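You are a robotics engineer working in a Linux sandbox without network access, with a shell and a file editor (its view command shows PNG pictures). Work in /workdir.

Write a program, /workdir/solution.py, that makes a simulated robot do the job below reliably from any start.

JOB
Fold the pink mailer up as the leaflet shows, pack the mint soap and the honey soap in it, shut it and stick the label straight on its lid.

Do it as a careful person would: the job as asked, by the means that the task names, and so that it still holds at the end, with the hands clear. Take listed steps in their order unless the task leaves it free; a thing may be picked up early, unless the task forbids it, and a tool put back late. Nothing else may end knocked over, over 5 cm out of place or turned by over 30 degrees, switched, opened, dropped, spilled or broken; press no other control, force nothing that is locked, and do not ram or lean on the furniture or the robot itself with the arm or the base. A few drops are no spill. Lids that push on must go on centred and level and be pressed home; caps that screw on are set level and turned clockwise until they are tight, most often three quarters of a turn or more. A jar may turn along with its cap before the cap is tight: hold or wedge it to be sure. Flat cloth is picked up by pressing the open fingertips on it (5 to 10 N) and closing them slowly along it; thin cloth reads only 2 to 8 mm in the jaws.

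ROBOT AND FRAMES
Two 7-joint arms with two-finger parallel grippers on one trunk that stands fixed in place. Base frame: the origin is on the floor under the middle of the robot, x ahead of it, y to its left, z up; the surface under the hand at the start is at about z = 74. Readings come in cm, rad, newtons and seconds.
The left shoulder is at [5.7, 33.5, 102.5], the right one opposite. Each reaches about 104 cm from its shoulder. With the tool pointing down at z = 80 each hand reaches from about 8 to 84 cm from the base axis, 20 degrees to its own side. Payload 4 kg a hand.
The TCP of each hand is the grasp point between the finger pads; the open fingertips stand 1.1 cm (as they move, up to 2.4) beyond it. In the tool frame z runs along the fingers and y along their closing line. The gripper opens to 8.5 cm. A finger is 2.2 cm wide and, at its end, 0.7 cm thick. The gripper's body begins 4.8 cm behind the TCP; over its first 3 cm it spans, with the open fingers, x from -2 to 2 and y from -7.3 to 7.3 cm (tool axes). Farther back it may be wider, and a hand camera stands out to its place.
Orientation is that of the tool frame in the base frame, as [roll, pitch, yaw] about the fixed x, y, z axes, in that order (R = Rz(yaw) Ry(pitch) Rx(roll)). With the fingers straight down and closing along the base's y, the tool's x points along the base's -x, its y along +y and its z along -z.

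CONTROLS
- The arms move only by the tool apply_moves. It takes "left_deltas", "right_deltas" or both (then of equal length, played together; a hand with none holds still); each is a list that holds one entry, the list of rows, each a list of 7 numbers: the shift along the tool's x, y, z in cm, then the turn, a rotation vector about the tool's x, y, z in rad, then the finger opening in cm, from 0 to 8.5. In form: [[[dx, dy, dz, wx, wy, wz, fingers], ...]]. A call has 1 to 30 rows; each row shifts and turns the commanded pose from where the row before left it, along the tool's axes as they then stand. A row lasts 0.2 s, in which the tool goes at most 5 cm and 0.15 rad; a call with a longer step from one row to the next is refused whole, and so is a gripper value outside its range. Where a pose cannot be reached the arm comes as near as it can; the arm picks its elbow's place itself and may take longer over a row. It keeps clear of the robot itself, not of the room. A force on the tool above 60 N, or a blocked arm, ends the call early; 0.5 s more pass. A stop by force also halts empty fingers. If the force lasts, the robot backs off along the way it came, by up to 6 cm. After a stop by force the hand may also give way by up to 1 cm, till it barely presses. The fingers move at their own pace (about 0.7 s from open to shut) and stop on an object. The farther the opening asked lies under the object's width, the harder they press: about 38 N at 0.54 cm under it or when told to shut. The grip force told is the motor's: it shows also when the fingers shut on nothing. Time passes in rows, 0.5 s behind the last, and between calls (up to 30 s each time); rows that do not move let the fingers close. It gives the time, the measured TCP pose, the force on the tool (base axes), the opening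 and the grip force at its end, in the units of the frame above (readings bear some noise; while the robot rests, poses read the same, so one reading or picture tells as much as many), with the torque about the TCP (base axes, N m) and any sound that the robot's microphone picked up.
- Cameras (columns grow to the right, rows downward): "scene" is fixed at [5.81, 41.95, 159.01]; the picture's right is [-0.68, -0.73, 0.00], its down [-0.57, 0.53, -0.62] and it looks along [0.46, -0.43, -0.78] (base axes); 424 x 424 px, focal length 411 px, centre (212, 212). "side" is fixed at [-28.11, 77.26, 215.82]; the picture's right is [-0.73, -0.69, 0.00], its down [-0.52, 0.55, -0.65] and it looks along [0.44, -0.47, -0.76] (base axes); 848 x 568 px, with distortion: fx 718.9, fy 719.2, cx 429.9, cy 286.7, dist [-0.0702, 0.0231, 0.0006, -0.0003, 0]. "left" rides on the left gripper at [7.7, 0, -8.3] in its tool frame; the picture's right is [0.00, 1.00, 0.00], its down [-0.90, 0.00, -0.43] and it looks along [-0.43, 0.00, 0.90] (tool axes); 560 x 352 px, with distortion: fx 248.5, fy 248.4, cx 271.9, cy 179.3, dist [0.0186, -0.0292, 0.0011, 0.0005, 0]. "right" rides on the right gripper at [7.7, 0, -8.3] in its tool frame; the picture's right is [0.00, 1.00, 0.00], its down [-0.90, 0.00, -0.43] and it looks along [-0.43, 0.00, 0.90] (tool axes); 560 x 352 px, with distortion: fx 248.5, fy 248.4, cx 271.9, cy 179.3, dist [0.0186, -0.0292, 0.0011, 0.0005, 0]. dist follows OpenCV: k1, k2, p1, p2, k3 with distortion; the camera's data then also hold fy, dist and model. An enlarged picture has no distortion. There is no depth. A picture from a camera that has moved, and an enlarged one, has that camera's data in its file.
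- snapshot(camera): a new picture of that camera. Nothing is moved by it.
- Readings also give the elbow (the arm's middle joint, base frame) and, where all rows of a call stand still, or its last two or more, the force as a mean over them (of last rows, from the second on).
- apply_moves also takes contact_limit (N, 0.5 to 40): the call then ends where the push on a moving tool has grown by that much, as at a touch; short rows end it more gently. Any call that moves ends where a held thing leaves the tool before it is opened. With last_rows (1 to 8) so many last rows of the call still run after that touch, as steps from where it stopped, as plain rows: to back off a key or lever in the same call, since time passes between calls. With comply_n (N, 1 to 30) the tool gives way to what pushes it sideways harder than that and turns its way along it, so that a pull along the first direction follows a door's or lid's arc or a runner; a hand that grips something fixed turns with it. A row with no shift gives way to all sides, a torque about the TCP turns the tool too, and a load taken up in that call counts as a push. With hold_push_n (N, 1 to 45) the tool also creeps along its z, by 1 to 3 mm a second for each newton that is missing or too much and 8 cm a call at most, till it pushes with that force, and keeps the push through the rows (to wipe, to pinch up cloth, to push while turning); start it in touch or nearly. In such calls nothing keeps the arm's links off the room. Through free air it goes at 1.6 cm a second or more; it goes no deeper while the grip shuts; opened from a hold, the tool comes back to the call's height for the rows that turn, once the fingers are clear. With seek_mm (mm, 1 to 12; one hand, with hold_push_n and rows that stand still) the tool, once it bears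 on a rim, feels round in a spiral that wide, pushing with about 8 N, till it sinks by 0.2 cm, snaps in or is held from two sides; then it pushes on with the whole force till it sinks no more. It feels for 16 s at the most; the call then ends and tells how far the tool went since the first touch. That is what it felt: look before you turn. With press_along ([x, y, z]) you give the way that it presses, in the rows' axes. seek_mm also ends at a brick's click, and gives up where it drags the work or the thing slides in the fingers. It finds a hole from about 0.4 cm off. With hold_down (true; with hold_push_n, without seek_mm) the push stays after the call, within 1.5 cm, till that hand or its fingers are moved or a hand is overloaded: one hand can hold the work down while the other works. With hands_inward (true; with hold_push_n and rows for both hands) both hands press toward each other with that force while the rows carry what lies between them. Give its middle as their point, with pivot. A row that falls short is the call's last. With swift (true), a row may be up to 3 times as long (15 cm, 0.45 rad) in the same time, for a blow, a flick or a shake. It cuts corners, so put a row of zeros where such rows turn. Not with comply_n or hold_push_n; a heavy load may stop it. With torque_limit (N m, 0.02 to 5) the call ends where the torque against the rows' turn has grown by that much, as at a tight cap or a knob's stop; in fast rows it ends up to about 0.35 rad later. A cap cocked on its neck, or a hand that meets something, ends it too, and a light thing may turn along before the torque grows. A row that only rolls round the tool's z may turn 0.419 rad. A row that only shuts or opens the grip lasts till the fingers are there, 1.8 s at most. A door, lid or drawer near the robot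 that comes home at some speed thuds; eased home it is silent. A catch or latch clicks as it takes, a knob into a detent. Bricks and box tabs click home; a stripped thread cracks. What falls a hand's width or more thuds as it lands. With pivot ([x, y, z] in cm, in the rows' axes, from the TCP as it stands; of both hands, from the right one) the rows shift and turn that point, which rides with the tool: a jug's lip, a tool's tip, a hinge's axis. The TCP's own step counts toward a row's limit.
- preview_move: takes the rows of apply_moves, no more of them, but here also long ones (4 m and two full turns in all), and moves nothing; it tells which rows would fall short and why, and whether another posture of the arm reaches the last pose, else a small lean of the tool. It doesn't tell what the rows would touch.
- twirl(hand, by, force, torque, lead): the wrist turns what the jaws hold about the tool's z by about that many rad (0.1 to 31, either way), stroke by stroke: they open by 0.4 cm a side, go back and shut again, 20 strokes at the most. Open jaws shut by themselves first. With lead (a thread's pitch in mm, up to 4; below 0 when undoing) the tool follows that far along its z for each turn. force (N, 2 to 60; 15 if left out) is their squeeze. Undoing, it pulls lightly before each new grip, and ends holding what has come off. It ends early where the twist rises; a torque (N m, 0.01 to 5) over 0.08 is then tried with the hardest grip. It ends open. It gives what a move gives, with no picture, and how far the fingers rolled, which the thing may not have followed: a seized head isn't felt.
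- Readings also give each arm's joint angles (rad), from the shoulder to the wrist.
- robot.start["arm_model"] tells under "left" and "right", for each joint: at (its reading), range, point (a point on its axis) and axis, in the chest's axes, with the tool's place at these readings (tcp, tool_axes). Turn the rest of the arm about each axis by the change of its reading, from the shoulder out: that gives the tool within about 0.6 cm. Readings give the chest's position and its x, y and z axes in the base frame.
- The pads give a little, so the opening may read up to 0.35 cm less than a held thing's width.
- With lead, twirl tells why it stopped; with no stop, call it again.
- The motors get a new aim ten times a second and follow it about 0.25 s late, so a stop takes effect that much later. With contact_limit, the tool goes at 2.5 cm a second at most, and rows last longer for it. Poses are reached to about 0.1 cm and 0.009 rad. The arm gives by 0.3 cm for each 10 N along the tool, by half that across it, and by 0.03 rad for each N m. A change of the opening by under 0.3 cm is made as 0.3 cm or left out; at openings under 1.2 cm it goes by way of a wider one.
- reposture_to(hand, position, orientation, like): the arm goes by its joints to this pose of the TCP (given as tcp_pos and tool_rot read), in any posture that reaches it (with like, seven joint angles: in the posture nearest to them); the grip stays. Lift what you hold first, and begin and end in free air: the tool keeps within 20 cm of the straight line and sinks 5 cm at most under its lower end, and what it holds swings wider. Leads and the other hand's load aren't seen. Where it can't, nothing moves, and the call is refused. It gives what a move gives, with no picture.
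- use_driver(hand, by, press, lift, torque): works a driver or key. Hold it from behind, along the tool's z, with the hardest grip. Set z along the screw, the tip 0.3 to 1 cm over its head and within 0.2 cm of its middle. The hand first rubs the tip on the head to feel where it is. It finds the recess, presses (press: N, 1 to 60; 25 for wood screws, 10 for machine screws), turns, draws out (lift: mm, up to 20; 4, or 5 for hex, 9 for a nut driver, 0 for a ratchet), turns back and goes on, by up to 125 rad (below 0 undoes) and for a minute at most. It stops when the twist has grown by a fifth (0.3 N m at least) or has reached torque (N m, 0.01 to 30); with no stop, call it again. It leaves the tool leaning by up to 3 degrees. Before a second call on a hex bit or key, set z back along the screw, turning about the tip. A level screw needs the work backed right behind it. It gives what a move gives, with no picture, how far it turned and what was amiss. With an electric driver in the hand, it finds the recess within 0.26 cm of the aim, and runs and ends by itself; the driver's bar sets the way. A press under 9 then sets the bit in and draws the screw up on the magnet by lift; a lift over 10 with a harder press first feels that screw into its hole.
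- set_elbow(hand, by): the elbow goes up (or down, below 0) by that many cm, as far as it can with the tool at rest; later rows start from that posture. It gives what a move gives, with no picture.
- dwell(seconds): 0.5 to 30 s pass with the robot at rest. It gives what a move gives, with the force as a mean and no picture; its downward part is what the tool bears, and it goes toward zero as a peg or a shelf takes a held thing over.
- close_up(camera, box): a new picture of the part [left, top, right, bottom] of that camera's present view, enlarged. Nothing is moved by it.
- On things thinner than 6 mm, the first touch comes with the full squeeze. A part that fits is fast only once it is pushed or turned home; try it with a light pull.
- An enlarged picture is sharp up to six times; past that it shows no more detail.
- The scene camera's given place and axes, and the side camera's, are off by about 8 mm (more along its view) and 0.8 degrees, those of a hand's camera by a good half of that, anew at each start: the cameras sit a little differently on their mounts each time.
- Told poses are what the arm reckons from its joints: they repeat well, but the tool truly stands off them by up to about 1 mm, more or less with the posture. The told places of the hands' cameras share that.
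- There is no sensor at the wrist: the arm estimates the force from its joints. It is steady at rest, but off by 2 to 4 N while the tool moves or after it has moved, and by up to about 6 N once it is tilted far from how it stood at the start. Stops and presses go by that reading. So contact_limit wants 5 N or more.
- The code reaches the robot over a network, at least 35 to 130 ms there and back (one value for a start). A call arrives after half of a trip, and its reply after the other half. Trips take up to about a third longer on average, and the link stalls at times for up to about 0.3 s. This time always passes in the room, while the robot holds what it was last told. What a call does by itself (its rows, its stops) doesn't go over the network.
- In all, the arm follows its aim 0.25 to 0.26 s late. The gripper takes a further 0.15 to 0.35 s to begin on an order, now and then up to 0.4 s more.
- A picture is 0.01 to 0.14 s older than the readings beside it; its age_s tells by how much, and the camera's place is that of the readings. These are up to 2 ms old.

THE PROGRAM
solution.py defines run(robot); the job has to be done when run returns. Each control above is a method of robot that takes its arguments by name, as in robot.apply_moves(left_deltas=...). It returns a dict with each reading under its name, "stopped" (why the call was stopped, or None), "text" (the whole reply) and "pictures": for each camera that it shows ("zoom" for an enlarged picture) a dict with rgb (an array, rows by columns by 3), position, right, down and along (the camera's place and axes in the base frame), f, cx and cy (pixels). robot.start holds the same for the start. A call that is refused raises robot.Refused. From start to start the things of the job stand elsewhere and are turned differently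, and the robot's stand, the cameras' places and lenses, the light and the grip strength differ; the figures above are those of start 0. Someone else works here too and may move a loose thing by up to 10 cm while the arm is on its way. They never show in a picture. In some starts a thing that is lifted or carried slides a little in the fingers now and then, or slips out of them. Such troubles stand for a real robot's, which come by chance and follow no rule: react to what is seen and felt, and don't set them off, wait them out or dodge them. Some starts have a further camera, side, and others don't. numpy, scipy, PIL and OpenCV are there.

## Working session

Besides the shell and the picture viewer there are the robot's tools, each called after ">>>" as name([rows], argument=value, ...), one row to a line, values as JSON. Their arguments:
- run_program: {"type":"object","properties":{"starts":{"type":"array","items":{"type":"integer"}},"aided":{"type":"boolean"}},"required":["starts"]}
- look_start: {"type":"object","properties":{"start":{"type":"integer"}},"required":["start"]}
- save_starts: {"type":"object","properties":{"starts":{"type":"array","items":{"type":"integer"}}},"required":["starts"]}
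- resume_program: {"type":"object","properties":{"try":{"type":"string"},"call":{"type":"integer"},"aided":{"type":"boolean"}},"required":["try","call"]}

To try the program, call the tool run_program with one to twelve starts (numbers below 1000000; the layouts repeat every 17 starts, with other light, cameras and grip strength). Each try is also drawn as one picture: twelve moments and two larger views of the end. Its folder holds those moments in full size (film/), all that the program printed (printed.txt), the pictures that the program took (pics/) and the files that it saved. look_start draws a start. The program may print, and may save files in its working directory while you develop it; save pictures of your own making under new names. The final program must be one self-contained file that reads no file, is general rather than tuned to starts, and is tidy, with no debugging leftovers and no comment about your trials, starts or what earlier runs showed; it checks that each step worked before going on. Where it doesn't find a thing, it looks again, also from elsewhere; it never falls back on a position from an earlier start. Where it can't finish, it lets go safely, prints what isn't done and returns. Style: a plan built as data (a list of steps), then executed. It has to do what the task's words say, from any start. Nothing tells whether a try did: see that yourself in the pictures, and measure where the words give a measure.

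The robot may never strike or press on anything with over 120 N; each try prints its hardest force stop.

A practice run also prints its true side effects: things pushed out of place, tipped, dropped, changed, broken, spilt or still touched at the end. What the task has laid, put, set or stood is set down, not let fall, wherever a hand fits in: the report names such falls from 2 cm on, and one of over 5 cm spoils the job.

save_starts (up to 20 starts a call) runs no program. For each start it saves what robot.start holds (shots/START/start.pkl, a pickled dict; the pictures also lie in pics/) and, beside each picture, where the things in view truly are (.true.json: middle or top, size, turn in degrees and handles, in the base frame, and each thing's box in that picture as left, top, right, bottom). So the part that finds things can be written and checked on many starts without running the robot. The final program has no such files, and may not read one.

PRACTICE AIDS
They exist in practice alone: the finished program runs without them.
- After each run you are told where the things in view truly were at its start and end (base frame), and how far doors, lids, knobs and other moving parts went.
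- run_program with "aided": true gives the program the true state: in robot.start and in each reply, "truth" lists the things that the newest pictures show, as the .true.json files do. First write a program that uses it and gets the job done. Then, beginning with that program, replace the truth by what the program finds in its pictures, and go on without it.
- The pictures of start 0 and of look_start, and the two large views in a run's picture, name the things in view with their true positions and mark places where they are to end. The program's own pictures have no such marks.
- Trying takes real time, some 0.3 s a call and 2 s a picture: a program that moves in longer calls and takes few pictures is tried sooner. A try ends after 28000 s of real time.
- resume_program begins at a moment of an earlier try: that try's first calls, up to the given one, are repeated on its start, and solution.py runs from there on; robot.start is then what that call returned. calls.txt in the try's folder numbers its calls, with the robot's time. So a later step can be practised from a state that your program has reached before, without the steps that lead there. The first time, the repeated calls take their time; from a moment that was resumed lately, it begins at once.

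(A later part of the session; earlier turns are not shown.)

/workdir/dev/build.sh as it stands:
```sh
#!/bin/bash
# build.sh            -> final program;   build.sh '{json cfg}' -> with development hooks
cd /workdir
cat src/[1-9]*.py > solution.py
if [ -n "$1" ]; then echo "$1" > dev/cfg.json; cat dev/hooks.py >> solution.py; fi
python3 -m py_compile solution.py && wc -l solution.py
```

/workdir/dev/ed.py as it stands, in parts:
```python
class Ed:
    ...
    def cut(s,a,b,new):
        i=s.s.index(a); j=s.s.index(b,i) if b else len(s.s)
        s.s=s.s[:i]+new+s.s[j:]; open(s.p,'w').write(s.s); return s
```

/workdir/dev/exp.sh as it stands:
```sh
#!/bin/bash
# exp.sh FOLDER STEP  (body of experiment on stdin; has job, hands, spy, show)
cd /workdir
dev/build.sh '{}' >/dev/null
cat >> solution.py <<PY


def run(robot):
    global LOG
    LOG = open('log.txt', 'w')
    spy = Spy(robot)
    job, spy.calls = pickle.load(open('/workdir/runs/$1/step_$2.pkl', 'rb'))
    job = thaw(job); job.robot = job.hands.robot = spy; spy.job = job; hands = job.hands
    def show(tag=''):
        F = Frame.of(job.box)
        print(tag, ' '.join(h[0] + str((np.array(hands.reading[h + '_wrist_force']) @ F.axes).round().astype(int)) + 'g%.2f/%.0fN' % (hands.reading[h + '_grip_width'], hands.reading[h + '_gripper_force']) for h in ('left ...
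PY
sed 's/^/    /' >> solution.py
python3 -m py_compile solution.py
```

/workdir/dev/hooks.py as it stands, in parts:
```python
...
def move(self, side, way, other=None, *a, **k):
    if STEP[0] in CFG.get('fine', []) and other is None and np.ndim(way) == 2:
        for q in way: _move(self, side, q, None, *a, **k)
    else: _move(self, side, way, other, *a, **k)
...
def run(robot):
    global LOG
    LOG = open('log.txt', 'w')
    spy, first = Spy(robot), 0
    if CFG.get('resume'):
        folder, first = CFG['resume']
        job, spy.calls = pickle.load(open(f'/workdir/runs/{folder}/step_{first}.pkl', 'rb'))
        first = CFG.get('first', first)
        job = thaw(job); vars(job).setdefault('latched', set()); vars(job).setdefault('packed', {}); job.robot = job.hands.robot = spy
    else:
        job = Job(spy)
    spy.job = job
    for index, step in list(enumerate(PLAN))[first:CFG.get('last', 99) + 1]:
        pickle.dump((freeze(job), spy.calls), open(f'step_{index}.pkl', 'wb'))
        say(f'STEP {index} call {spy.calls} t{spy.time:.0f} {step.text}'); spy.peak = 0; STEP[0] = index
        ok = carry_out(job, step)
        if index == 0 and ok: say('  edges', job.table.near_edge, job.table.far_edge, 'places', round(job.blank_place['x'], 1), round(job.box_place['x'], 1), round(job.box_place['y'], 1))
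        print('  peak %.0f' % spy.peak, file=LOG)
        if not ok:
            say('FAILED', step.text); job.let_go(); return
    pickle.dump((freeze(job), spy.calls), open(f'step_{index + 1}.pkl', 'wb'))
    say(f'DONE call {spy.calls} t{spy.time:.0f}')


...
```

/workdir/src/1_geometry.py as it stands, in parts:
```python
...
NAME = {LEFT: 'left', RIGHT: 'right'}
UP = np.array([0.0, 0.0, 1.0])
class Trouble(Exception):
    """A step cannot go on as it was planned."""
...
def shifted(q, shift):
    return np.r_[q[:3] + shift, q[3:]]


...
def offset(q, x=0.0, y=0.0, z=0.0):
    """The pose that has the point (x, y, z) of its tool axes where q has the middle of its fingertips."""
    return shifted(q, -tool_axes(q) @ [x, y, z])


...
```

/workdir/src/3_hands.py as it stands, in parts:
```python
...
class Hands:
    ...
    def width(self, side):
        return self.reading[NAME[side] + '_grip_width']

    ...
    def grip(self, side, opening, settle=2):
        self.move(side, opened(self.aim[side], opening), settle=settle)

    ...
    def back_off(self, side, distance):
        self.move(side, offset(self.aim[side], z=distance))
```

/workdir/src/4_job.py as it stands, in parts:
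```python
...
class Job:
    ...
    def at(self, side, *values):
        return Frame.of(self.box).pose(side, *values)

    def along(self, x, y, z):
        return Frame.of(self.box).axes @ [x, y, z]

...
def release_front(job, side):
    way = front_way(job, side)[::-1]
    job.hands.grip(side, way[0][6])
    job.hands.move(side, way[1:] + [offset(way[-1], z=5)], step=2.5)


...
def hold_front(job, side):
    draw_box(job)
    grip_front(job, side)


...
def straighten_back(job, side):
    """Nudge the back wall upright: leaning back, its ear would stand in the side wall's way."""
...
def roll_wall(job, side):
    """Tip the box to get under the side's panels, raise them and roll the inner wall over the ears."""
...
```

```bash
cd /workdir && awk '/^STEP 9 /,/^STEP 11 |^FAILED/' runs/059_start70/log.txt | cut -c1-200 | sed 's/ rbe[0-9]* rfe[0-9]*//' | grep -v -e rise_to -e approach -e glance | sed -n 8,75p
```

```text
    195 t372 roll_wall:1112 l[ 1 -1  1]g0.00 r[-1 -1 -2]g0.18 B89 F89 lt1 L1 ro22 box[ 0.  -0.6] -0/22 
    196 t374 roll_wall:1113 l[-1  3  0]g0.00 r[-2 -2 -2]g0.18 B89 F89 lfe91 li1 lo2 lt1 ro21 box[ 0.  -0.7] -0/21 
    197 t376 roll_wall:1114 l[ 1  1 -1]g0.00 r[-1 -2  3]g0.18 B89 F89 lbe90 lfe91 li6 lo50 lt7 ro7 box[-0.1  0.2] -0/0 
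    198 t377 roll_wall:1115 l[-1  2 -2]g4.48 r[-1 -1  5]g0.18 B88 F89 lbe90 lfe91 li4 lo87 lt4 ro7 box[0.  0.2] -0/0 
    199 t381 roll_wall:1116 l[ 1  0 -2]g1.89 r[ 1 -3  4]g0.18 B88 F89 lbe90 lfe91 li57 lo90 lt103 ro7 box[-0.1  0.2] -0/0 
    200 t382 latch_wall:1132 l[ 1 -4  0]g1.59 r[ 0 -1  2]g0.18 B88 F89 lbe89 lfe89 li66 lo89 lt98 ro7 box[-0.1  0.3] 1/0 
    201 t384 grip:599 l[ 0 -1  3]g1.37 r[ 0 -1  2]g0.18 B88 F89 lbe89 lfe89 li82 lo90 lt87 ro7 box[0.  0.2] -0/1 
    202 t386 grip:599 l[-1 -1  0]g1.44 r[0 0 2]g0.18 B88 F89 lbe89 lfe89 li78 lo89 lt89 ro7 box[-0.1  0.2] -0/0 
    203 t388 latch_wall:1135 l[ 0 -8 12]g1.55 r[0 5 0]g0.18 B88 F89 lbe89 lfe89 li82 lo89 lt87 ro7 box[-0.1  0.5] 1/0 
    204 t389 latch_wall:1136 l[0 0 1]g2.55 r[-1  2  2]g0.18 B88 F89 lbe89 lfe89 li77 lo89 lt89 ro7 box[-0.1  0.2] 1/0 
    205 t390 back_off:605 l[ 2  0 -1]g2.52 r[-2  0  2]g0.18 B88 F89 lbe89 lfe89 li44 lo51 lt56 ro7 box[-0.1  0.2] -0/0 
    206 t393 latch_wall:1140 l[0 0 0]g0.22 r[-2  1  3]g0.18 F89 lbe89 lfe89 li47 lo40 lt60 L1 ro7 box[0.  0.1] -0/0 stopped in row 10 (left hand): the held thing left the tool; the command
    207 t394 latch_wall:1140 l[0 0 0]g0.00 r[-2  1  0]g0.18 F89 lbe89 lfe89 li48 lo39 lt61 L1 ro7 box[-0.1  0.1] -0/0 
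    208 t396 latch_wall:1140 l[-1  2 13]g0.00 r[-1  2 -1]g0.18 F89 lbe90 lfe90 li55 lo34 lt69 L1 ro7 box[-0.1  0.1] -0/0 
    209 t397 latch_wall:1140 l[-4  3 22]g0.00 r[-1  2  0]g0.18 F89 lbe92 lfe92 li55 lo34 lt68 L1 ro7 box[-0.1  0.1] -0/0 
    210 t399 latch_wall:1144 l[ 1 -1  0]g3.00 r[-1  0  0]g0.18 F89 lbe91 lfe91 li44 lo39 lt56 L1 ro7 box[-0.1  0.1] -0/0 
    211 t400 latch_wall:1132 l[1 1 1]g1.66 r[ 0 -2  2]g0.18 B88 F89 lbe87 lfe90 li1 lo30 lt120 ro7 box[ 0.1 -0.1] -0/0 stops so far: 1, the hardest at 64 N stopped in row 4 (left hand): th
    212 t401 grip:599 l[1 0 0]g2.85 r[-1  0  1]g0.18 F89 lbe88 lfe90 li13 lo30 lt108 L1 ro7 box[0.1 0. ] -0/0 stops so far: 1, the hardest at 64 N
    213 t402 lift:602 l[ 0 -1  0]g2.85 r[-1 -1  1]g0.18 F89 lbe88 lfe90 li13 lo39 lt90 L1 ro7 box[0.1 0. ] -0/0 stops so far: 1, the hardest at 64 N
    214 t403 back_off:605 l[ 1 -1 -1]g2.85 r[ 0 -1  1]g0.18 B88 F89 li5 L1 ro7 box[0.1 0. ] -0/0 stops so far: 1, the hardest at 64 N
    215 t404 grip:599 l[ 1  0 -1]g2.85 r[ 0 -1  0]g1.41 B88 F84 lfe90 li5 L1 ro7 box[0.1 0. ] -0/0 stops so far: 1, the hardest at 64 N
    216 t405 lift:602 l[ 1  0 -1]g2.85 r[0 0 0]g1.41 B88 F84 lfe90 li5 L1 ro7 box[0.1 0. ] -0/0 stops so far: 1, the hardest at 64 N
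    217 t406 back_off:605 l[ 1 -1 -1]g2.85 r[-1 -3 -2]g1.41 F84 lfe90 li5 lt70 L1 ro7 box[0.1 0. ] -0/0 stops so far: 1, the hardest at 64 N
  look@223 (48.3 4.6 0.3) ag 0.89 err 0.07 -0.05 0.3 F84/? B89/? lfe90/? lbe90/88 lo44/42 lt90/70 li90/5 rfe90/? rbe90/87
    230 t435 grip_front:1021 l[-1  0 -1]g8.47 r[ 0 -1 -1]g3.96 B88 F84 lbe88 lfe90 L1 ro7 box[-0.1  0.1] -0/0 stops so far: 1, the hardest at 64 N
    231 t436 grip:599 l[-1  0 -1]g8.47 r[ 1 -1 -1]g1.29 B88 F84 lbe88 lfe90 L1 ro7 box[-0.1  0.1] -0/0 stops so far: 1, the hardest at 64 N
    232 t438 grip:599 l[ 0 -1 -1]g8.47 r[ 1 -1 -1]g0.18 B87 F89 lbe88 lfe90 L1 ro7 box[-0.1  0.1] -0/0 stops so far: 1, the hardest at 64 N
    235 t450 roll_wall:1112 l[-1  0  2]g0.00 r[ 0 -1 -2]g0.18 B87 F89 lfe90 lt70 L1 ro21 rt1 box[-0.1 -0.6] -0/22 stops so far: 1, the hardest at 64 N
    236 t451 roll_wall:1113 l[ 1  2 -1]g0.00 r[ 0 -1 -2]g0.18 B87 F89 lbe88 lfe90 li5 lo42 lt70 ro21 rt1 box[-0.1 -0.6] -0/22 stops so far: 1, the hardest at 64 N
    237 t453 roll_wall:1114 l[0 2 0]g0.00 r[-2 -2  6]g0.18 B87 F89 lbe88 lfe90 li5 lo42 lt70 ro8 box[-0.1  0.1] -0/0 stops so far: 1, the hardest at 64 N
    238 t454 roll_wall:1115 l[ 0  0 -1]g4.51 r[-2 -1  5]g0.18 B87 F89 lbe88 lfe90 li6 lo52 lt76 ro8 box[-0.1  0.1] -0/0 stops so far: 1, the hardest at 64 N
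    239 t457 roll_wall:1116 l[0 0 0]g1.78 r[-2 -1  4]g0.18 B87 F89 lbe90 lfe90 li59 lo90 lt103 ro8 box[-0.1  0.2] 1/0 stops so far: 1, the hardest at 64 N
    240 t458 latch_wall:1132 l[ 0 -4  0]g1.63 r[-2  0  4]g0.18 B87 F90 lbe89 lfe89 li64 lo89 lt100 ro8 box[-0.1  0.3] 1/1 stops so far: 1, the hardest at 64 N
    241 t460 grip:599 l[-1 -4  0]g1.37 r[-2  0  4]g0.18 B87 F90 lbe89 lfe89 li80 lo89 lt88 ro8 box[-0.1  0.3] -0/1 stops so far: 1, the hardest at 64 N
    242 t462 grip:599 l[ 0 -2 -1]g1.41 r[-2 -1  4]g0.18 B87 F90 lbe89 lfe89 li81 lo89 lt88 ro8 box[-0.1  0.2] -0/0 stops so far: 1, the hardest at 64 N
    243 t464 latch_wall:1135 l[ 1 -7 11]g1.55 r[-1  5  2]g0.18 B87 F89 lbe89 lfe89 li81 lo89 lt87 ro8 box[-0.1  0.5] 1/0 stops so far: 1, the hardest at 64 N
    244 t465 latch_wall:1136 l[1 1 1]g2.48 r[0 0 0]g0.18 B87 F89 lbe89 lfe89 li81 lo89 lt88 ro8 box[-0.1  0.1] -0/0 stops so far: 1, the hardest at 64 N
    245 t466 back_off:605 l[ 1  0 -1]g2.48 r[ 0  1 -1]g0.18 B87 F89 lbe89 lfe89 li81 lo89 lt87 ro8 box[-0.1  0.1] -0/0 stops so far: 1, the hardest at 64 N
    246 t468 latch_wall:1140 l[-1 -1  0]g0.00 r[ 0  1 -1]g0.18 F89 lbe89 lfe89 li80 lo89 lt88 L1 ro8 box[-0.1  0.1] -0/0 stops so far: 1, the hardest at 64 N
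    247 t470 latch_wall:1140 l[-1  1 11]g0.00 r[ 0  0 -2]g0.18 F89 lbe89 lfe89 li77 lo89 lt90 L1 ro8 box[-0.1  0.1] -0/0 stops so far: 1, the hardest at 64 N
    248 t472 latch_wall:1140 l[-2  2 20]g0.00 r[ 0  0 -2]g0.18 F89 lbe89 lfe89 li75 lo89 lt92 L1 ro8 box[-0.1  0.1] -0/0 stops so far: 1, the hardest at 64 N
    249 t473 latch_wall:1144 l[ 0 -1 -1]g3.00 r[ 0  1 -1]g0.18 F89 lbe88 lfe89 li43 lo51 lt68 L1 ro8 box[-0.1  0.1] -0/0 stops so far: 1, the hardest at 64 N
    250 t475 latch_wall:1132 l[-2  2  6]g1.41 r[-1  0  3]g0.18 F89 lbe90 lfe90 li62 lo49 lt56 L1 ro8 box[0.1 0.1] -0/0 stops so far: 2, the hardest at 72 N stopped in row 4 (left hand): th
    251 t477 grip:599 l[-1  0  4]g2.59 r[0 1 2]g0.18 F89 lbe84 lfe90 li51 lo45 lt67 L1 ro8 box[0.1 0.1] -0/0 stops so far: 2, the hardest at 72 N
    252 t478 lift:602 l[ 1  0 -2]g2.59 r[-1  1  2]g0.18 F89 lbe84 lfe90 li45 lo45 lt67 L1 ro8 box[0.1 0.2] -0/0 stops so far: 2, the hardest at 72 N
    253 t479 back_off:605 l[ 2 -1 -2]g2.59 r[-1  0  3]g0.18 B87 F89 li45 L1 ro8 rt1 box[0.1 0.2] -0/0 stops so far: 2, the hardest at 72 N
    254 t481 grip:599 l[ 1 -1 -1]g2.59 r[0 1 0]g1.41 B87 F84 li45 L1 ro8 rt1 box[0.1 0.2] -0/0 stops so far: 2, the hardest at 72 N
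    255 t481 lift:602 l[ 1 -1 -1]g2.59 r[ 0  2 -4]g1.41 B87 F84 li45 L1 ro8 rt1 box[0.1 0.2] -0/0 stops so far: 2, the hardest at 72 N
    256 t482 back_off:605 l[ 1 -2 -1]g2.59 r[ 0 -2  0]g1.41 F84 lfe90 li45 lt67 L1 ro8 box[0.1 0.2] -0/0 stops so far: 2, the hardest at 72 N
  look@262 (48.5 4.8 0.4) ag 0.91 err 0.06 -0.02 0.4 F84/? B88/? lfe90/? lbe90/84 lo47/45 lt90/67 li90/45 rfe90/? rbe90/87
    269 t511 grip_front:1021 l[-1  1  0]g8.51 r[ 0  0 -1]g4.00 B87 F84 lfe90 li45 L1 ro8 rt1 box[-0.1  0. ] -0/0 stops so far: 2, the hardest at 72 N
    270 t512 grip:599 l[-1  1  0]g8.51 r[ 0  1 -2]g1.33 B87 F84 lfe90 li45 L1 ro8 rt1 box[-0.1  0. ] -0/0 stops so far: 2, the hardest at 72 N
    271 t514 grip:599 l[-1  1  0]g8.51 r[ 0  1 -2]g0.18 B86 F89 lfe90 li45 L1 ro8 rt1 box[-0.1 -0.1] -0/0 stops so far: 2, the hardest at 72 N
    274 t525 roll_wall:1112 l[0 1 2]g0.00 r[-1 -2  0]g0.18 B86 F89 lfe90 lt67 L1 ro21 rt1 box[-0.1 -0.8] -0/22 stops so far: 2, the hardest at 72 N
    275 t526 roll_wall:1113 l[1 2 1]g0.00 r[-1 -2 -1]g0.18 B86 F89 lbe84 lfe90 li45 lo45 lt67 ro21 rt1 box[-0.1 -0.8] -0/22 stops so far: 2, the hardest at 72 N
    276 t528 roll_wall:1114 l[0 0 1]g0.00 r[-2 -1  3]g0.18 B86 F89 lbe84 lfe90 li45 lo45 lt67 ro8 box[0. 0.] -0/0 stops so far: 2, the hardest at 72 N
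    277 t529 roll_wall:1115 l[0 1 0]g4.48 r[-2 -1  0]g0.18 B86 F89 lbe84 lfe90 li45 lo45 lt67 ro8 box[0. 0.] -0/0 stops so far: 2, the hardest at 72 N
    278 t532 roll_wall:1116 l[ 0 -1  0]g1.89 r[-1 -1  2]g0.18 B86 F89 lbe90 lfe89 li63 lo89 lt98 ro8 box[-0.1 -0.1] -0/0 stops so far: 2, the hardest at 72 N
    279 t534 latch_wall:1132 l[ 0 -5  0]g1.48 r[0 2 1]g0.18 B86 F89 lbe89 lfe89 li74 lo89 lt92 ro8 box[-0.1  0.1] -0/0 stops so far: 2, the hardest at 72 N
    280 t536 grip:599 l[-1 -1  2]g0.63 r[0 2 1]g0.18 B86 F89 lbe89 lfe89 li105 lo90 lt76 ro8 box[-0.1  0. ] -0/0 stops so far: 2, the hardest at 72 N
    281 t537 grip:599 l[ 0  1 -1]g1.29 r[-1  0  2]g0.18 B88 F89 lbe89 lfe89 li90 lo90 lt89 ro8 box[-0.1 -0.1] -0/0 heard: click stops so far: 2, the hardest at 72 N
    282 t539 latch_wall:1135 l[-1 -4  3]g1.41 r[ 1  2 -1]g0.18 B88 F89 lbe89 lfe89 li88 lo90 lt92 ro8 box[-0.1  0.1] 1/0 stops so far: 2, the hardest at 72 N
    283 t540 latch_wall:1136 l[0 1 0]g2.48 r[0 0 1]g0.18 B88 F89 lbe89 lfe89 li87 lo90 lt92 ro8 box[-0.1 -0.1] -0/0 stops so far: 2, the hardest at 72 N
    284 t541 back_off:605 l[ 1  0 -3]g2.48 r[ 0 -1  0]g0.18 B88 F89 lbe89 lfe89 li87 lo90 lt92 ro8 box[-0.1 -0.1] -0/0 stops so far: 2, the hardest at 72 N
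    285 t543 latch_wall:1145 l[ 0  0 -2]g0.00 r[ 1 -1  0]g0.18 B88 F89 lt92 L1 ro8 rt1 box[-0.1 -0.1] -0/0 stops so far: 2, the hardest at 72 N
    286 t544 grip:599 l[ 1  0 -2]g0.00 r[ 1 -2  0]g4.00 B88 F89 lt92 L1 ro8 rt1 box[-0.1  0. ] -0/0 stops so far: 2, the hardest at 72 N
    287 t545 release_front:1028 l[ 1  0 -2]g0.00 r[-2  0  0]g4.00 F89 lt92 L1 ro8 rt1 box[-0.1  0. ] -0/0 stops so far: 2, the hardest at 72 N
  look@293 (48.5 4.4 0.4) ag 0.91 err 0.09 -0.37 0.4 F89/? B89/? lfe90/? lbe90/89 lo89/90 lt90/92 li90/87 rfe90/? rbe90/87
```

```bash
cd /workdir && python3 - <<'EOF'
import sys; sys.path.insert(0,'dev')
from ed import Ed
e = Ed('4')
e.cut("def latch_wall(job, side):", "# ---------------------------------------------------------------- packing and shutting", '''def astride_wall(job, side, y, z, opening):
    return job.at(side, -0.4, y, z, 0, -22, 0, opening)


def squeeze_wall(job, side):
    """Pinch the double wall together; if the tab sticks on the floor, pinch again nearer to it."""
    for z, opening in ((2.6, 1.3), (1.1, 1.8), (0.8, 1.8)):
        job.hands.move(side, astride_wall(job, side, 8.85, z, opening), step=0.8, settle=2)
        job.hands.grip(side, 0)
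        if job.hands.width(side) < 0.9:
            return job.hands.grip(side, 1.3)
        job.hands.grip(side, 1.8)
    raise Trouble(f'the {NAME[side]} inner wall sticks')


def latch_wall(job, side):
    """Stroke the inner wall down into its slot, and press on the top till the tab clicks."""
    hands, astride = job.hands, partial(astride_wall, job, side)
    top = offset(job.at(side, -1.2, 8.85, 5.8, 0, -22, 0), x=-1.1)
    hands.move(side, [astride(8.85, 2.6, 1.3), astride(9.7, 2.6, 1.3), astride(9.7, 1.0, 1.3)], step=0.4)
    hands.move(side, astride(8.85, 1.0, 2.5))
    hands.back_off(side, 7.2)
    for depth in (-1.2, 0.5, 1.0):
        if 'click' not in hands.heard:
            hands.move(side, shifted(top, -UP * depth), step=0.4, settle=2)
    hands.move(side, [shifted(top, UP * 2), shifted(top, job.along(-3, 0, 10))])


def build_wall(job, side):
    hold_front(job, -side)
    if job.box['back'] < 87.5:
        straighten_back(job, side)
    roll_wall(job, side)
    squeeze_wall(job, side)
    latch_wall(job, side)
    release_front(job, -side)


''')
e("        self.soaps, self.packed, self.latched = {}, {}, set()", "        self.soaps, self.packed = {}, {}")
e6 = Ed('6')
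e6("and side in job.latched", "and 'click' in job.hands.heard")
e6("    job.alarms = 0\n", "    job.alarms, job.hands.heard = 0, ''\n")
EOF
cat dev/ed.py; sed -i "s/vars(job).setdefault('latched', set()); //" dev/hooks.py; grep -n "latched\|heard" src/*.py; dev/build.sh '{"resume":["059_start74",9],"last":10}'
```

```text
class Ed:
    def __init__(s,name):
        import glob
        s.p=name if '/' in name else glob.glob(f'/workdir/src/{name}*.py')[0]; s.s=open(s.p).read()
    def __call__(s,a,b):
        assert s.s.count(a)==1,(s.s.count(a),a)
        s.s=s.s.replace(a,b); open(s.p,'w').write(s.s); return s
    def cut(s,a,b,new):
        i=s.s.index(a); j=s.s.index(b,i) if b else len(s.s)
        s.s=s.s[:i]+new+s.s[j:]; open(s.p,'w').write(s.s); return s
src/3_hands.py:74:        self.heard = ''
src/3_hands.py:132:            self.heard += self.reading['text']
src/4_job.py:539:        if 'click' not in hands.heard:
src/6_plan.py:22:def wall_is_latched(job, side):
src/6_plan.py:23:    return folded(**{NAME[side] + '_outer': 78})(job) and 'click' in job.hands.heard
src/6_plan.py:36:    Step('roll the left wall over', build_wall, wall_is_latched, (LEFT,)),
src/6_plan.py:37:    Step('roll the right wall over', build_wall, wall_is_latched, (RIGHT,)),
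src/6_plan.py:52:    job.alarms, job.hands.heard = 0, ''
1658 solution.py
```

>>> resume_program(try="059_start74", call=195, aided=true)

```text
start 74: the program ran to its end; ended at 519 s after 66 calls; force stops 0; side effects: none; picture: runs/061_start74/film.png
truly, at the start (base frame, cm): pink mailer middle [41.4, -3.6, 74.1], turned -86.0 degrees; mint soap middle [46.0, 29.6, 75.0], turned 86.0 degrees; pink mailer inside top [41.8, -3.6, 74.2], turned -86.0 degrees; honey soap middle [32.3, 27.3, 75.0], turned -114.0 degrees; label middle [57.8, -23.7, 81.5], turned -65.0 degrees; label stand middle [60.9, -22.2, 77.7], turned -65.0 degrees; pink mailer right back ear middle [49.6, -14.1, 74.1], turned to 0.0 degrees (shut 90.0, open 0.0); pink mailer right lid wing middle [57.4, -12.9, 74.1], turned to 0.0 degrees (shut 90.0, open 0.0); pink mailer right wall top middle [42.3, -18.5, 74.1], turned to -0.0 degrees (shut 90.0, open 0.0); pink mailer right inner wall middle [42.5, -21.5, 74.1], turned to -0.0 degrees (shut 90.0, open 0.0); pink mailer right outer wall middle [42.1, -15.5, 74.1], turned to -0.0 degrees (shut 90.0, open 0.0); pink mailer left inner wall middle [40.2, 14.3, 74.1], turned to -0.0 degrees (shut 90.0, open 0.0); pink mailer left wall top middle [40.4, 11.3, 74.1], turned to -0.0 degrees (shut 90.0, open 0.0); pink mailer back wall middle [49.1, -3.1, 74.1], turned to -0.0 degrees (shut 90.0, open 0.0); pink mailer lid middle [56.6, -2.6, 74.1], turned to -0.0 degrees (shut 90.0, open 0.0); pink mailer left outer wall middle [40.6, 8.3, 74.1], turned to -0.0 degrees (shut 90.0, open 0.0)
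truly, at the end (base frame, cm): pink mailer middle [47.9, 13.6, 74.1], turned -91.0 degrees; mint soap middle [46.1, 42.5, 75.0], turned 30.0 degrees; pink mailer inside top [48.3, 13.6, 74.2], turned -91.0 degrees; honey soap middle [44.0, 53.0, 75.0], turned 30.0 degrees; label middle [57.8, -23.7, 81.5], turned -65.0 degrees; pink mailer right lid wing middle [52.6, 3.1, 84.6], turned to 0.1 degrees (shut 90.0, open 0.0); pink mailer left lid wing middle [53.0, 23.8, 84.6], turned to 0.1 degrees (shut 90.0, open 0.0); pink mailer tuck flap middle [52.8, 13.5, 91.8], turned to 0.4 degrees (shut 90.0, open 0.0); pink mailer left wall top middle [48.1, 22.4, 79.7], turned to 89.0 degrees (shut 90.0, open 0.0); pink mailer right wall top middle [47.7, 4.7, 79.7], turned to 89.0 degrees (shut 90.0, open 0.0); pink mailer left outer wall middle [48.1, 22.7, 76.9], turned to 89.5 degrees (shut 90.0, open 0.0); pink mailer right outer wall middle [47.6, 4.5, 76.9], turned to 89.5 degrees (shut 90.0, open 0.0); pink mailer left back ear middle [50.9, 22.4, 76.8], turned to 89.4 degrees (shut 90.0, open 0.0); pink mailer right back ear middle [50.5, 4.7, 76.8], turned to 89.4 degrees (shut 90.0, open 0.0); label stand middle [60.9, -22.2, 77.7], turned -65.0 degrees; pink mailer left inner wall middle [48.0, 22.2, 77.0], turned to 90.3 degrees (shut 90.0, open 0.0)
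truly, parts that move: pink mailer right back ear turns from 90 (shut) to 0 (open) degrees: 0 at the start, -21.8 to 155.7 on the way, 89.4 at the end; pink mailer right lid wing turns from 90 (shut) to 0 (open) degrees: 0 at the start, 0 to 0.1 on the way, 0.1 at the end; pink mailer right wall top turns from 90 (shut) to 0 (open) degrees: -0 at the start, -0 to 103.2 on the way, 89 at the end; pink mailer right inner wall turns from 90 (shut) to 0 (open) degrees: -0 at the start, -0 to 105.9 on the way, 90.3 at the end; pink mailer right outer wall turns from 90 (shut) to 0 (open) degrees: -0 at the start, -0 to 90.4 on the way, 89.5 at the end; pink mailer left inner wall turns from 90 (shut) to 0 (open) degrees: -0 at the start, -0 to 106.5 on the way, 90.3 at the end; pink mailer left wall top turns from 90 (shut) to 0 (open) degrees: -0 at the start, -0 to 103.2 on the way, 89 at the end; pink mailer back wall turns from 90 (shut) to 0 (open) degrees: -0 at the start, -0 to 149.8 on the way, 89.2 at the end
DONE call 261 t519
```

```bash
cd /workdir && cut -c1-170 runs/061_start74/log.txt | sed 's/ rbe[0-9]* rfe[0-9]*//' | grep -e wall -e grip: -e look -e peak -e STEP
# forced failure of the first squeeze, to test the re-roll
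dev/build.sh '{"resume":["059_start74",9],"last":9}'; cat >> solution.py <<'EOF'

_sq = squeeze_wall; N = [0]
def squeeze_wall(job, side):
    N[0] += 1
    if N[0] > 2: return _sq(job, side)
    job.hands.move(side, astride_wall(job, side, 8.85, 2.6, 1.3), step=0.8, settle=2)
    if N[0] == 1: job.hands.grip(side, 0)
    job.hands.grip(side, 1.8)
    raise Trouble('forced')
EOF
```

```text
STEP 9 call 195 t0 roll the left wall over
    203 t396 grip:599 l[ 0  1 -1]g8.53 r[-1  2  0]g1.32 B82 F84 lbe89 lfe92 L1 box[0.1 0. ] -0/0 
    204 t398 grip:599 l[ 0  1 -1]g8.53 r[-1  2  1]g0.20 B81 F89 lbe89 lfe92 L1 box[0.1 0. ] -0/0 
    211 t415 roll_wall:1112 l[-1  1  1]g0.00 r[-3  1  3]g0.20 B88 F89 lt1 L1 ro22 rt1 box[ 0.1 -0.7] -0/22 
    212 t416 roll_wall:1113 l[1 4 1]g0.00 r[-4  0  2]g0.20 B88 F89 lbe89 lfe92 lo2 lt1 ro21 rt1 box[ 0.1 -0.8] -0/21 
    213 t418 roll_wall:1114 l[1 2 0]g0.00 r[-2 -2  3]g0.20 B88 F89 lbe89 lfe92 li6 lo49 lt7 ro8 box[ 0.1 -0.1] -0/0 
    214 t419 roll_wall:1115 l[1 2 0]g4.53 r[-2 -2  4]g0.20 B88 F89 lbe89 lfe92 li4 lo87 lt5 ro8 box[0.1 0. ] -0/0 
    215 t422 roll_wall:1116 l[ 0  1 -1]g1.80 r[-4  0  4]g0.20 B88 F89 lbe90 lfe91 li58 lo90 lt103 ro8 box[-0.   0.1] -0/0 
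    216 t424 squeeze_wall:1128 l[ 1 -2 -1]g1.60 r[-3  2  3]g0.20 B88 F89 lbe89 lfe89 li67 lo89 lt98 ro8 box[-0.   0.2] -0/0 
    217 t426 grip:599 l[1 2 2]g0.65 r[-4  1  4]g0.20 B88 F89 lbe89 lfe90 li106 lo90 lt74 ro8 box[-0.  0.] -0/0 
    218 t427 grip:599 l[1 0 0]g1.27 r[-3  1  4]g0.20 B88 F89 lbe89 lfe89 li97 lo90 lt82 ro8 box[0.1 0. ] -0/0 
    219 t429 latch_wall:1140 l[ 1 -2  4]g1.35 r[-3  3  3]g0.20 B88 F89 lbe89 lfe89 li91 lo90 lt89 ro8 box[0.1 0.2] -0/0 heard: click
    220 t431 latch_wall:1141 l[ 0  2 -1]g2.48 r[-3  1  5]g0.20 B88 F89 lbe89 lfe89 li90 lo90 lt89 ro8 box[0.1 0. ] -0/0 
    222 t433 latch_wall:1146 l[ 2  1 -2]g0.00 r[-2  0  5]g0.20 B88 F89 lt89 L1 ro8 rt1 box[0.1 0. ] -0/0 
    223 t434 grip:599 l[ 1  0 -1]g0.00 r[-3  1  2]g4.00 B88 F89 lt89 L1 ro8 rt1 box[0.1 0. ] -0/0 
  look@230 (47.8 13.5 -1.5) ag 0.92 err -0.06 -0.11 -0.5 F89/? B89/? lfe90/? lbe90/89 lo89/90 lt90/89 li90/90 rfe90/? rbe90/88
  peak 6
STEP 10 call 230 t455 roll the right wall over
    238 t467 grip:599 l[ 1  1 -1]g1.27 r[-4  1  2]g8.53 B88 F89 lbe89 lfe89 li90 lo90 lt89 L1 box[0.1 0.1] 0/0 
    239 t469 grip:599 l[1 1 0]g0.20 r[-4  1  2]g8.53 B88 F89 lbe89 lfe89 li90 lo90 lt89 L1 box[0.1 0.1] 0/0 
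    242 t480 roll_wall:1112 l[-1 -1  2]g0.20 r[-2  3  3]g0.00 B88 F89 lbe89 lfe89 li90 lo90 lt89 L1 rt1 box[0.  0.8] 0/22 
    243 t481 roll_wall:1113 l[-1 -1  2]g0.20 r[-3  0  2]g0.00 B88 F89 lbe89 lfe89 li90 lo90 lt89 rfe90 ro7 rt1 box[0.  0.8] 0/22 
    244 t483 roll_wall:1114 l[1 2 0]g0.20 r[-2 -1  1]g0.00 F89 lbe89 lfe89 li90 lo90 lt89 rfe90 ri6 ro48 rt7 box[-0.   0.1] 0/0 
    245 t484 roll_wall:1115 l[0 1 0]g0.20 r[-2  1  2]g4.55 F89 lfe89 li90 lo90 lt89 ri4 ro86 rt5 box[-0.   0.1] 0/0 
    246 t488 roll_wall:1116 l[ 0 -1  0]g0.20 r[1 3 2]g1.80 F89 lfe89 li90 lo90 lt89 ri58 ro90 rt103 box[-0.  0.] -1/0 
    247 t489 squeeze_wall:1128 l[ 0 -4 -1]g0.20 r[-1  5  1]g1.60 F89 lfe89 li90 lo90 lt89 ri65 ro89 rt99 box[-0.  -0.2] -1/0 
    248 t491 grip:599 l[ 0 -1  1]g0.20 r[-1  2  4]g0.65 F89 lfe89 li90 lo90 lt89 ri106 ro90 rt74 box[-0.  0.] -1/0 
    249 t493 grip:599 l[1 1 0]g0.20 r[ 0 -1  1]g1.27 F89 lfe89 li90 lo90 lt89 ri97 ro90 rt82 box[0.1 0.1] 0/0 
    250 t495 latch_wall:1140 l[ 1 -3  0]g0.20 r[0 3 5]g1.35 F89 lbe89 lfe89 li90 lo90 lt89 ri92 ro90 rt89 box[-0.  -0.1] -1/0 heard: click
    251 t496 latch_wall:1141 l[ 0  0 -2]g0.20 r[ 0 -3  0]g2.48 F89 lbe89 lfe89 li90 lo90 lt89 ri90 ro90 rt89 box[-0.   0.1] 0/0 
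    253 t499 latch_wall:1146 l[0 1 0]g0.20 r[ 1 -1 -2]g0.00 B89 F89 lbe89 lfe89 li90 lo90 lt89 L1 box[0.1 0.1] 0/0 
    254 t500 grip:599 l[1 2 1]g4.00 r[ 1 -1 -2]g0.00 B89 F89 lbe89 lfe89 li90 lo90 lt89 L1 box[0.1 0.1] 0/0 
  look@261 (47.9 13.6 -1.4) ag 0.99 err -0.04 -0.03 -0.4 F89/? B90/? lfe90/? lbe90/89 lo90/90 lt90/89 li90/90 rfe90/? rbe90/89 ro89/90 rt90/89 ri90/?
  peak 6
1658 solution.py
```

>>> resume_program(try="059_start74", call=195, aided=true)

```text
start 74: the program ran to its end; ended at 583 s after 99 calls; force stops 0; side effects: none; picture: runs/062_start74/film.png
truly, at the start (base frame, cm): pink mailer middle [41.4, -3.6, 74.1], turned -86.0 degrees; mint soap middle [46.0, 29.6, 75.0], turned 86.0 degrees; pink mailer inside top [41.8, -3.6, 74.2], turned -86.0 degrees; honey soap middle [32.3, 27.3, 75.0], turned -114.0 degrees; label middle [57.8, -23.7, 81.5], turned -65.0 degrees; label stand middle [60.9, -22.2, 77.7], turned -65.0 degrees; pink mailer right back ear middle [49.6, -14.1, 74.1], turned to 0.0 degrees (shut 90.0, open 0.0); pink mailer right lid wing middle [57.4, -12.9, 74.1], turned to 0.0 degrees (shut 90.0, open 0.0); pink mailer right wall top middle [42.3, -18.5, 74.1], turned to -0.0 degrees (shut 90.0, open 0.0); pink mailer right inner wall middle [42.5, -21.5, 74.1], turned to -0.0 degrees (shut 90.0, open 0.0); pink mailer right outer wall middle [42.1, -15.5, 74.1], turned to -0.0 degrees (shut 90.0, open 0.0); pink mailer left inner wall middle [40.2, 14.3, 74.1], turned to -0.0 degrees (shut 90.0, open 0.0); pink mailer left wall top middle [40.4, 11.3, 74.1], turned to -0.0 degrees (shut 90.0, open 0.0); pink mailer back wall middle [49.1, -3.1, 74.1], turned to -0.0 degrees (shut 90.0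, open 0.0); pink mailer lid middle [56.6, -2.6, 74.1], turned to -0.0 degrees (shut 90.0, open 0.0); pink mailer left outer wall middle [40.6, 8.3, 74.1], turned to -0.0 degrees (shut 90.0, open 0.0)
truly, at the end (base frame, cm): pink mailer middle [47.8, 13.5, 74.1], turned -92.0 degrees; mint soap middle [46.1, 42.5, 75.0], turned 30.0 degrees; pink mailer inside top [48.2, 13.5, 74.2], turned -92.0 degrees; honey soap middle [44.0, 53.0, 75.0], turned 30.0 degrees; label middle [57.8, -23.7, 81.5], turned -65.0 degrees; pink mailer right lid wing middle [52.6, 3.0, 84.6], turned to 0.1 degrees (shut 90.0, open 0.0); pink mailer left lid wing middle [53.2, 23.7, 84.6], turned to 0.1 degrees (shut 90.0, open 0.0); pink mailer tuck flap middle [52.9, 13.4, 91.8], turned to 0.4 degrees (shut 90.0, open 0.0); pink mailer right inner wall middle [47.3, -4.3, 75.4], turned to 0.3 degrees (shut 90.0, open 0.0); pink mailer left wall top middle [48.1, 22.4, 79.7], turned to 88.6 degrees (shut 90.0, open 0.0); pink mailer right wall top middle [47.4, -1.4, 74.9], turned to 1.0 degrees (shut 90.0, open 0.0); pink mailer right back ear middle [50.4, 4.5, 76.8], turned to 88.1 degrees (shut 90.0, open 0.0); pink mailer left outer wall middle [48.1, 22.6, 76.9], turned to 89.5 degrees (shut 90.0, open 0.0); pink mailer lid middle [52.9, 13.4, 84.5], turned to 1.3 degrees (shut 90.0, open 0.0); label stand middle [60.9, -22.2, 77.7], turned -65.0 degrees; pink mailer left inner wall middle [48.1, 22.1, 77.0], turned to 90.7 degrees (shut 90.0, open 0.0)
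truly, parts that move: pink mailer right back ear turns from 90 (shut) to 0 (open) degrees: 0 at the start, 0 to 88.5 on the way, 88.1 at the end; pink mailer right lid wing turns from 90 (shut) to 0 (open) degrees: 0 at the start, 0 to 0.1 on the way, 0.1 at the end; pink mailer right wall top turns from 90 (shut) to 0 (open) degrees: -0 at the start, -0 to 1.1 on the way, 1 at the end; pink mailer right inner wall turns from 90 (shut) to 0 (open) degrees: -0 at the start, -0 to 0.3 on the way, 0.3 at the end; pink mailer right outer wall turns from 90 (shut) to 0 (open) degrees: -0 at the start, -0 to 22 on the way, 8.2 at the end; pink mailer left inner wall turns from 90 (shut) to 0 (open) degrees: -0 at the start, -0 to 106.9 on the way, 90.7 at the end; pink mailer left wall top turns from 90 (shut) to 0 (open) degrees: -0 at the start, -0 to 102.2 on the way, 88.6 at the end; pink mailer back wall turns from 90 (shut) to 0 (open) degrees: -0 at the start, -0 to 92.1 on the way, 88.6 at the end
    215 t424 roll_wall:1116 l[ 0 -1 -1]g1.85 r[-2  2  4]g0.2 ['stopped in row 14 (left hand): the held thing left the tool; the commanded pose is now the measured one']
roll the left wall over: forced
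roll the left wall over: forced
DONE call 294 t583
```

```bash
cd /workdir && cut -c1-190 runs/062_start74/log.txt | sed 's/ rbe[0-9]* rfe[0-9]*//' | grep -e wall -e grip: -e look -e peak -e STEP -e back_off | sed -n 7,70p
```

```text
    214 t420 roll_wall:1115 l[1 3 0]g4.53 r[-2 -1  4]g0.20 B88 F89 lbe89 lfe92 li4 lo87 lt5 ro8 box[0.1 0. ] -0/0 
    215 t424 roll_wall:1116 l[ 0 -1 -1]g1.85 r[-2  2  4]g0.20 B88 F89 lbe90 lfe90 li58 lo90 lt102 ro8 box[-0.   0.1] -0/0 stopped in row 14 (left hand): the held thing left the t
    216 t425 roll_wall:1116 l[ 0  0 -1]g1.85 r[-2  1  3]g0.20 B88 F89 lbe90 lfe90 li58 lo90 lt102 ro8 box[-0.  0.] -0/0 
    217 t426 squeeze_wall:1664 l[ 0 -3 -1]g1.52 r[-2  2  2]g0.20 B88 F89 lbe89 lfe89 li70 lo89 lt95 ro8 box[-0.   0.2] -0/0 
    218 t427 grip:599 l[ 0 -3  2]g1.32 r[-2  2  2]g0.20 B88 F89 lbe89 lfe89 li82 lo89 lt87 ro8 box[-0.   0.2] -0/0 
    219 t429 grip:599 l[1 0 0]g1.85 r[-2  1  2]g0.20 B88 F89 lbe89 lfe89 li80 lo89 lt88 ro8 box[-0.   0.1] -0/0 
    221 t430 back_off:605 l[-1  1  0]g1.85 r[-2  1  1]g0.20 B88 F89 lfe89 li43 lo50 lt56 ro8 rt1 box[-0.  0.] -0/0 
    222 t432 grip:599 l[-1  1  0]g1.85 r[-2  1  1]g1.40 B88 F84 lfe89 li43 lo50 lt56 ro8 rt1 box[-0.  0.] -0/0 
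    224 t434 back_off:605 l[0 0 0]g1.85 r[-2  3  1]g1.40 F84 lbe89 lfe89 li43 lo50 lt56 L1 box[-0.  0.] -0/0 
  look@230 (47.8 13.9 -1.2) ag 0.90 err 0.04 0.34 -0.2 F84/? B88/? lfe90/? lbe90/89 lo53/50 lt90/56 li90/43 rfe90/? rbe90/88
    238 t464 grip:599 l[0 0 1]g8.53 r[-3  2  0]g1.32 B87 F84 lfe89 li43 L1 ro8 rt1 box[-0.  -0.3] 0/0 
    239 t465 grip:599 l[0 1 1]g8.53 r[-3  2  0]g0.20 B86 F89 lfe89 li43 L1 ro8 rt1 box[-0.  -0.3] 0/0 
    242 t476 roll_wall:1112 l[0 0 1]g0.00 r[-4  3  6]g0.20 B86 F89 lfe89 lt56 L1 ro22 rt1 box[ 0.1 -0.9] 0/22 
    243 t478 roll_wall:1113 l[ 0  2 -1]g0.00 r[-4  3  6]g0.20 B86 F89 lbe89 lfe89 lo50 lt56 L1 ro22 rt1 box[ 0.1 -0.9] 0/21 
    244 t479 roll_wall:1114 l[0 1 2]g0.00 r[1 1 5]g0.20 B86 F89 lbe89 lfe89 li43 lo50 lt56 ro8 box[-0.  -0.3] 0/0 
    245 t480 roll_wall:1115 l[1 2 0]g4.47 r[1 1 4]g0.20 B86 F89 lbe89 lfe89 li43 lo50 lt56 ro8 box[-0.  -0.3] 0/0 
    246 t484 roll_wall:1116 l[ 0  0 -1]g1.80 r[2 2 5]g0.20 B86 F89 lbe89 lfe89 li78 lo89 lt89 ro8 box[ 0.1 -0.3] 0/0 
    247 t486 squeeze_wall:1664 l[-1 -5 -1]g1.45 r[2 5 4]g0.20 B86 F89 lbe89 lfe89 li79 lo89 lt89 ro8 box[-0. -0.] 0/0 
    248 t488 grip:599 l[ 0 -2  0]g1.88 r[1 4 4]g0.20 B86 F89 lbe89 lfe89 li79 lo89 lt89 ro8 box[-0.  -0.1] 0/0 
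    250 t490 back_off:605 l[ 0  1 -1]g1.80 r[-1  2  4]g0.20 B86 F89 lfe89 li45 lo50 lt56 ro8 rt1 box[-0.  -0.3] 0/0 
    251 t491 grip:599 l[ 0  1 -1]g1.80 r[-1  2  2]g1.40 B86 F84 lfe89 li45 lo50 lt56 ro8 rt1 box[-0.  -0.3] 0/0 
    253 t493 back_off:605 l[ 0  1 -1]g1.80 r[-2  1  1]g1.40 F84 lbe88 lfe89 li45 lo50 lt56 L1 box[-0.  -0.3] 0/0 
  look@259 (47.8 13.9 -1.4) ag 0.89 err -0.01 0.29 -0.4 F84/? B87/? lfe90/? lbe90/88 lo53/50 lt90/56 li90/45 rfe90/? rbe90/88
    267 t524 grip:599 l[ 0  1 -1]g8.53 r[-2  1  1]g1.27 B86 F84 lfe89 li45 L1 ro8 rt1 box[ 0.  -0.3] 0/0 
    268 t526 grip:599 l[ 0  1 -1]g8.53 r[-2  1  1]g0.20 B85 F89 lfe89 li45 L1 ro8 rt1 box[ 0.1 -0.4] -1/0 
    275 t543 roll_wall:1112 l[0 1 2]g0.00 r[-3  3  3]g0.20 B89 F89 lfe89 lt56 L1 ro21 rt1 box[-0.1 -1. ] 0/21 
    276 t544 roll_wall:1113 l[-1  2  0]g0.00 r[-3  3  4]g0.20 B89 F89 lbe88 lfe89 lo50 lt56 L1 ro21 rt1 box[-0.1 -1. ] 0/21 
    277 t546 roll_wall:1114 l[1 2 0]g0.00 r[-2  1  6]g0.20 B89 F89 lbe88 lfe89 li45 lo50 lt56 ro8 box[ 0.  -0.4] -1/0 
    278 t548 roll_wall:1115 l[0 2 0]g4.53 r[-2  1  6]g0.20 B89 F89 lbe88 lfe89 li45 lo50 lt56 ro8 box[ 0.  -0.4] -1/0 
    279 t552 roll_wall:1116 l[ 0  1 -1]g1.85 r[-2  3  5]g0.20 B89 F89 lbe89 lfe89 li78 lo89 lt89 ro8 box[ 0.1 -0.3] -1/0 
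    280 t553 squeeze_wall:1128 l[ 1 -4  0]g1.45 r[-1  6  4]g0.20 B89 F89 lbe89 lfe89 li78 lo89 lt89 ro8 box[ 0.  -0.1] 0/0 
    281 t554 grip:599 l[ 0 -2  2]g0.65 r[-1  5  4]g0.20 B89 F89 lbe89 lfe89 li107 lo90 lt73 ro8 box[ 0.  -0.2] -1/0 
    282 t556 grip:599 l[-1  0 -1]g1.35 r[-2  3  5]g0.20 B89 F89 lbe89 lfe89 li98 lo90 lt82 ro8 box[ 0.  -0.3] -1/0 
    283 t558 latch_wall:1140 l[ 0 -6  4]g1.52 r[-2  6  3]g0.20 B89 F89 lbe89 lfe89 li92 lo90 lt89 ro8 box[ 0.  -0.1] 0/0 heard: click
    284 t559 latch_wall:1141 l[1 1 0]g2.52 r[-2  3  5]g0.20 B89 F89 lbe89 lfe89 li91 lo90 lt89 ro8 box[ 0.  -0.3] -1/0 
    285 t560 back_off:605 l[ 1  1 -2]g2.48 r[-2  1  6]g0.20 B89 F89 lbe89 lfe89 li91 lo90 lt89 ro8 box[ 0.  -0.4] -1/0 
    286 t562 latch_wall:1146 l[0 1 0]g0.00 r[-2  2  6]g0.20 B89 F89 lt89 L1 ro8 rt1 box[ 0.  -0.4] -1/0 
    287 t563 grip:599 l[ 0  0 -1]g0.00 r[-2  2  2]g4.00 B89 F89 lt89 L1 ro8 rt1 box[ 0.  -0.4] -1/0 
  look@294 (47.8 13.4 -1.9) ag 0.91 err -0.01 -0.07 0.1 F89/? B90/? lfe90/? lbe90/89 lo90/90 lt90/89 li90/? rfe90/? rbe90/88
  peak 8
```

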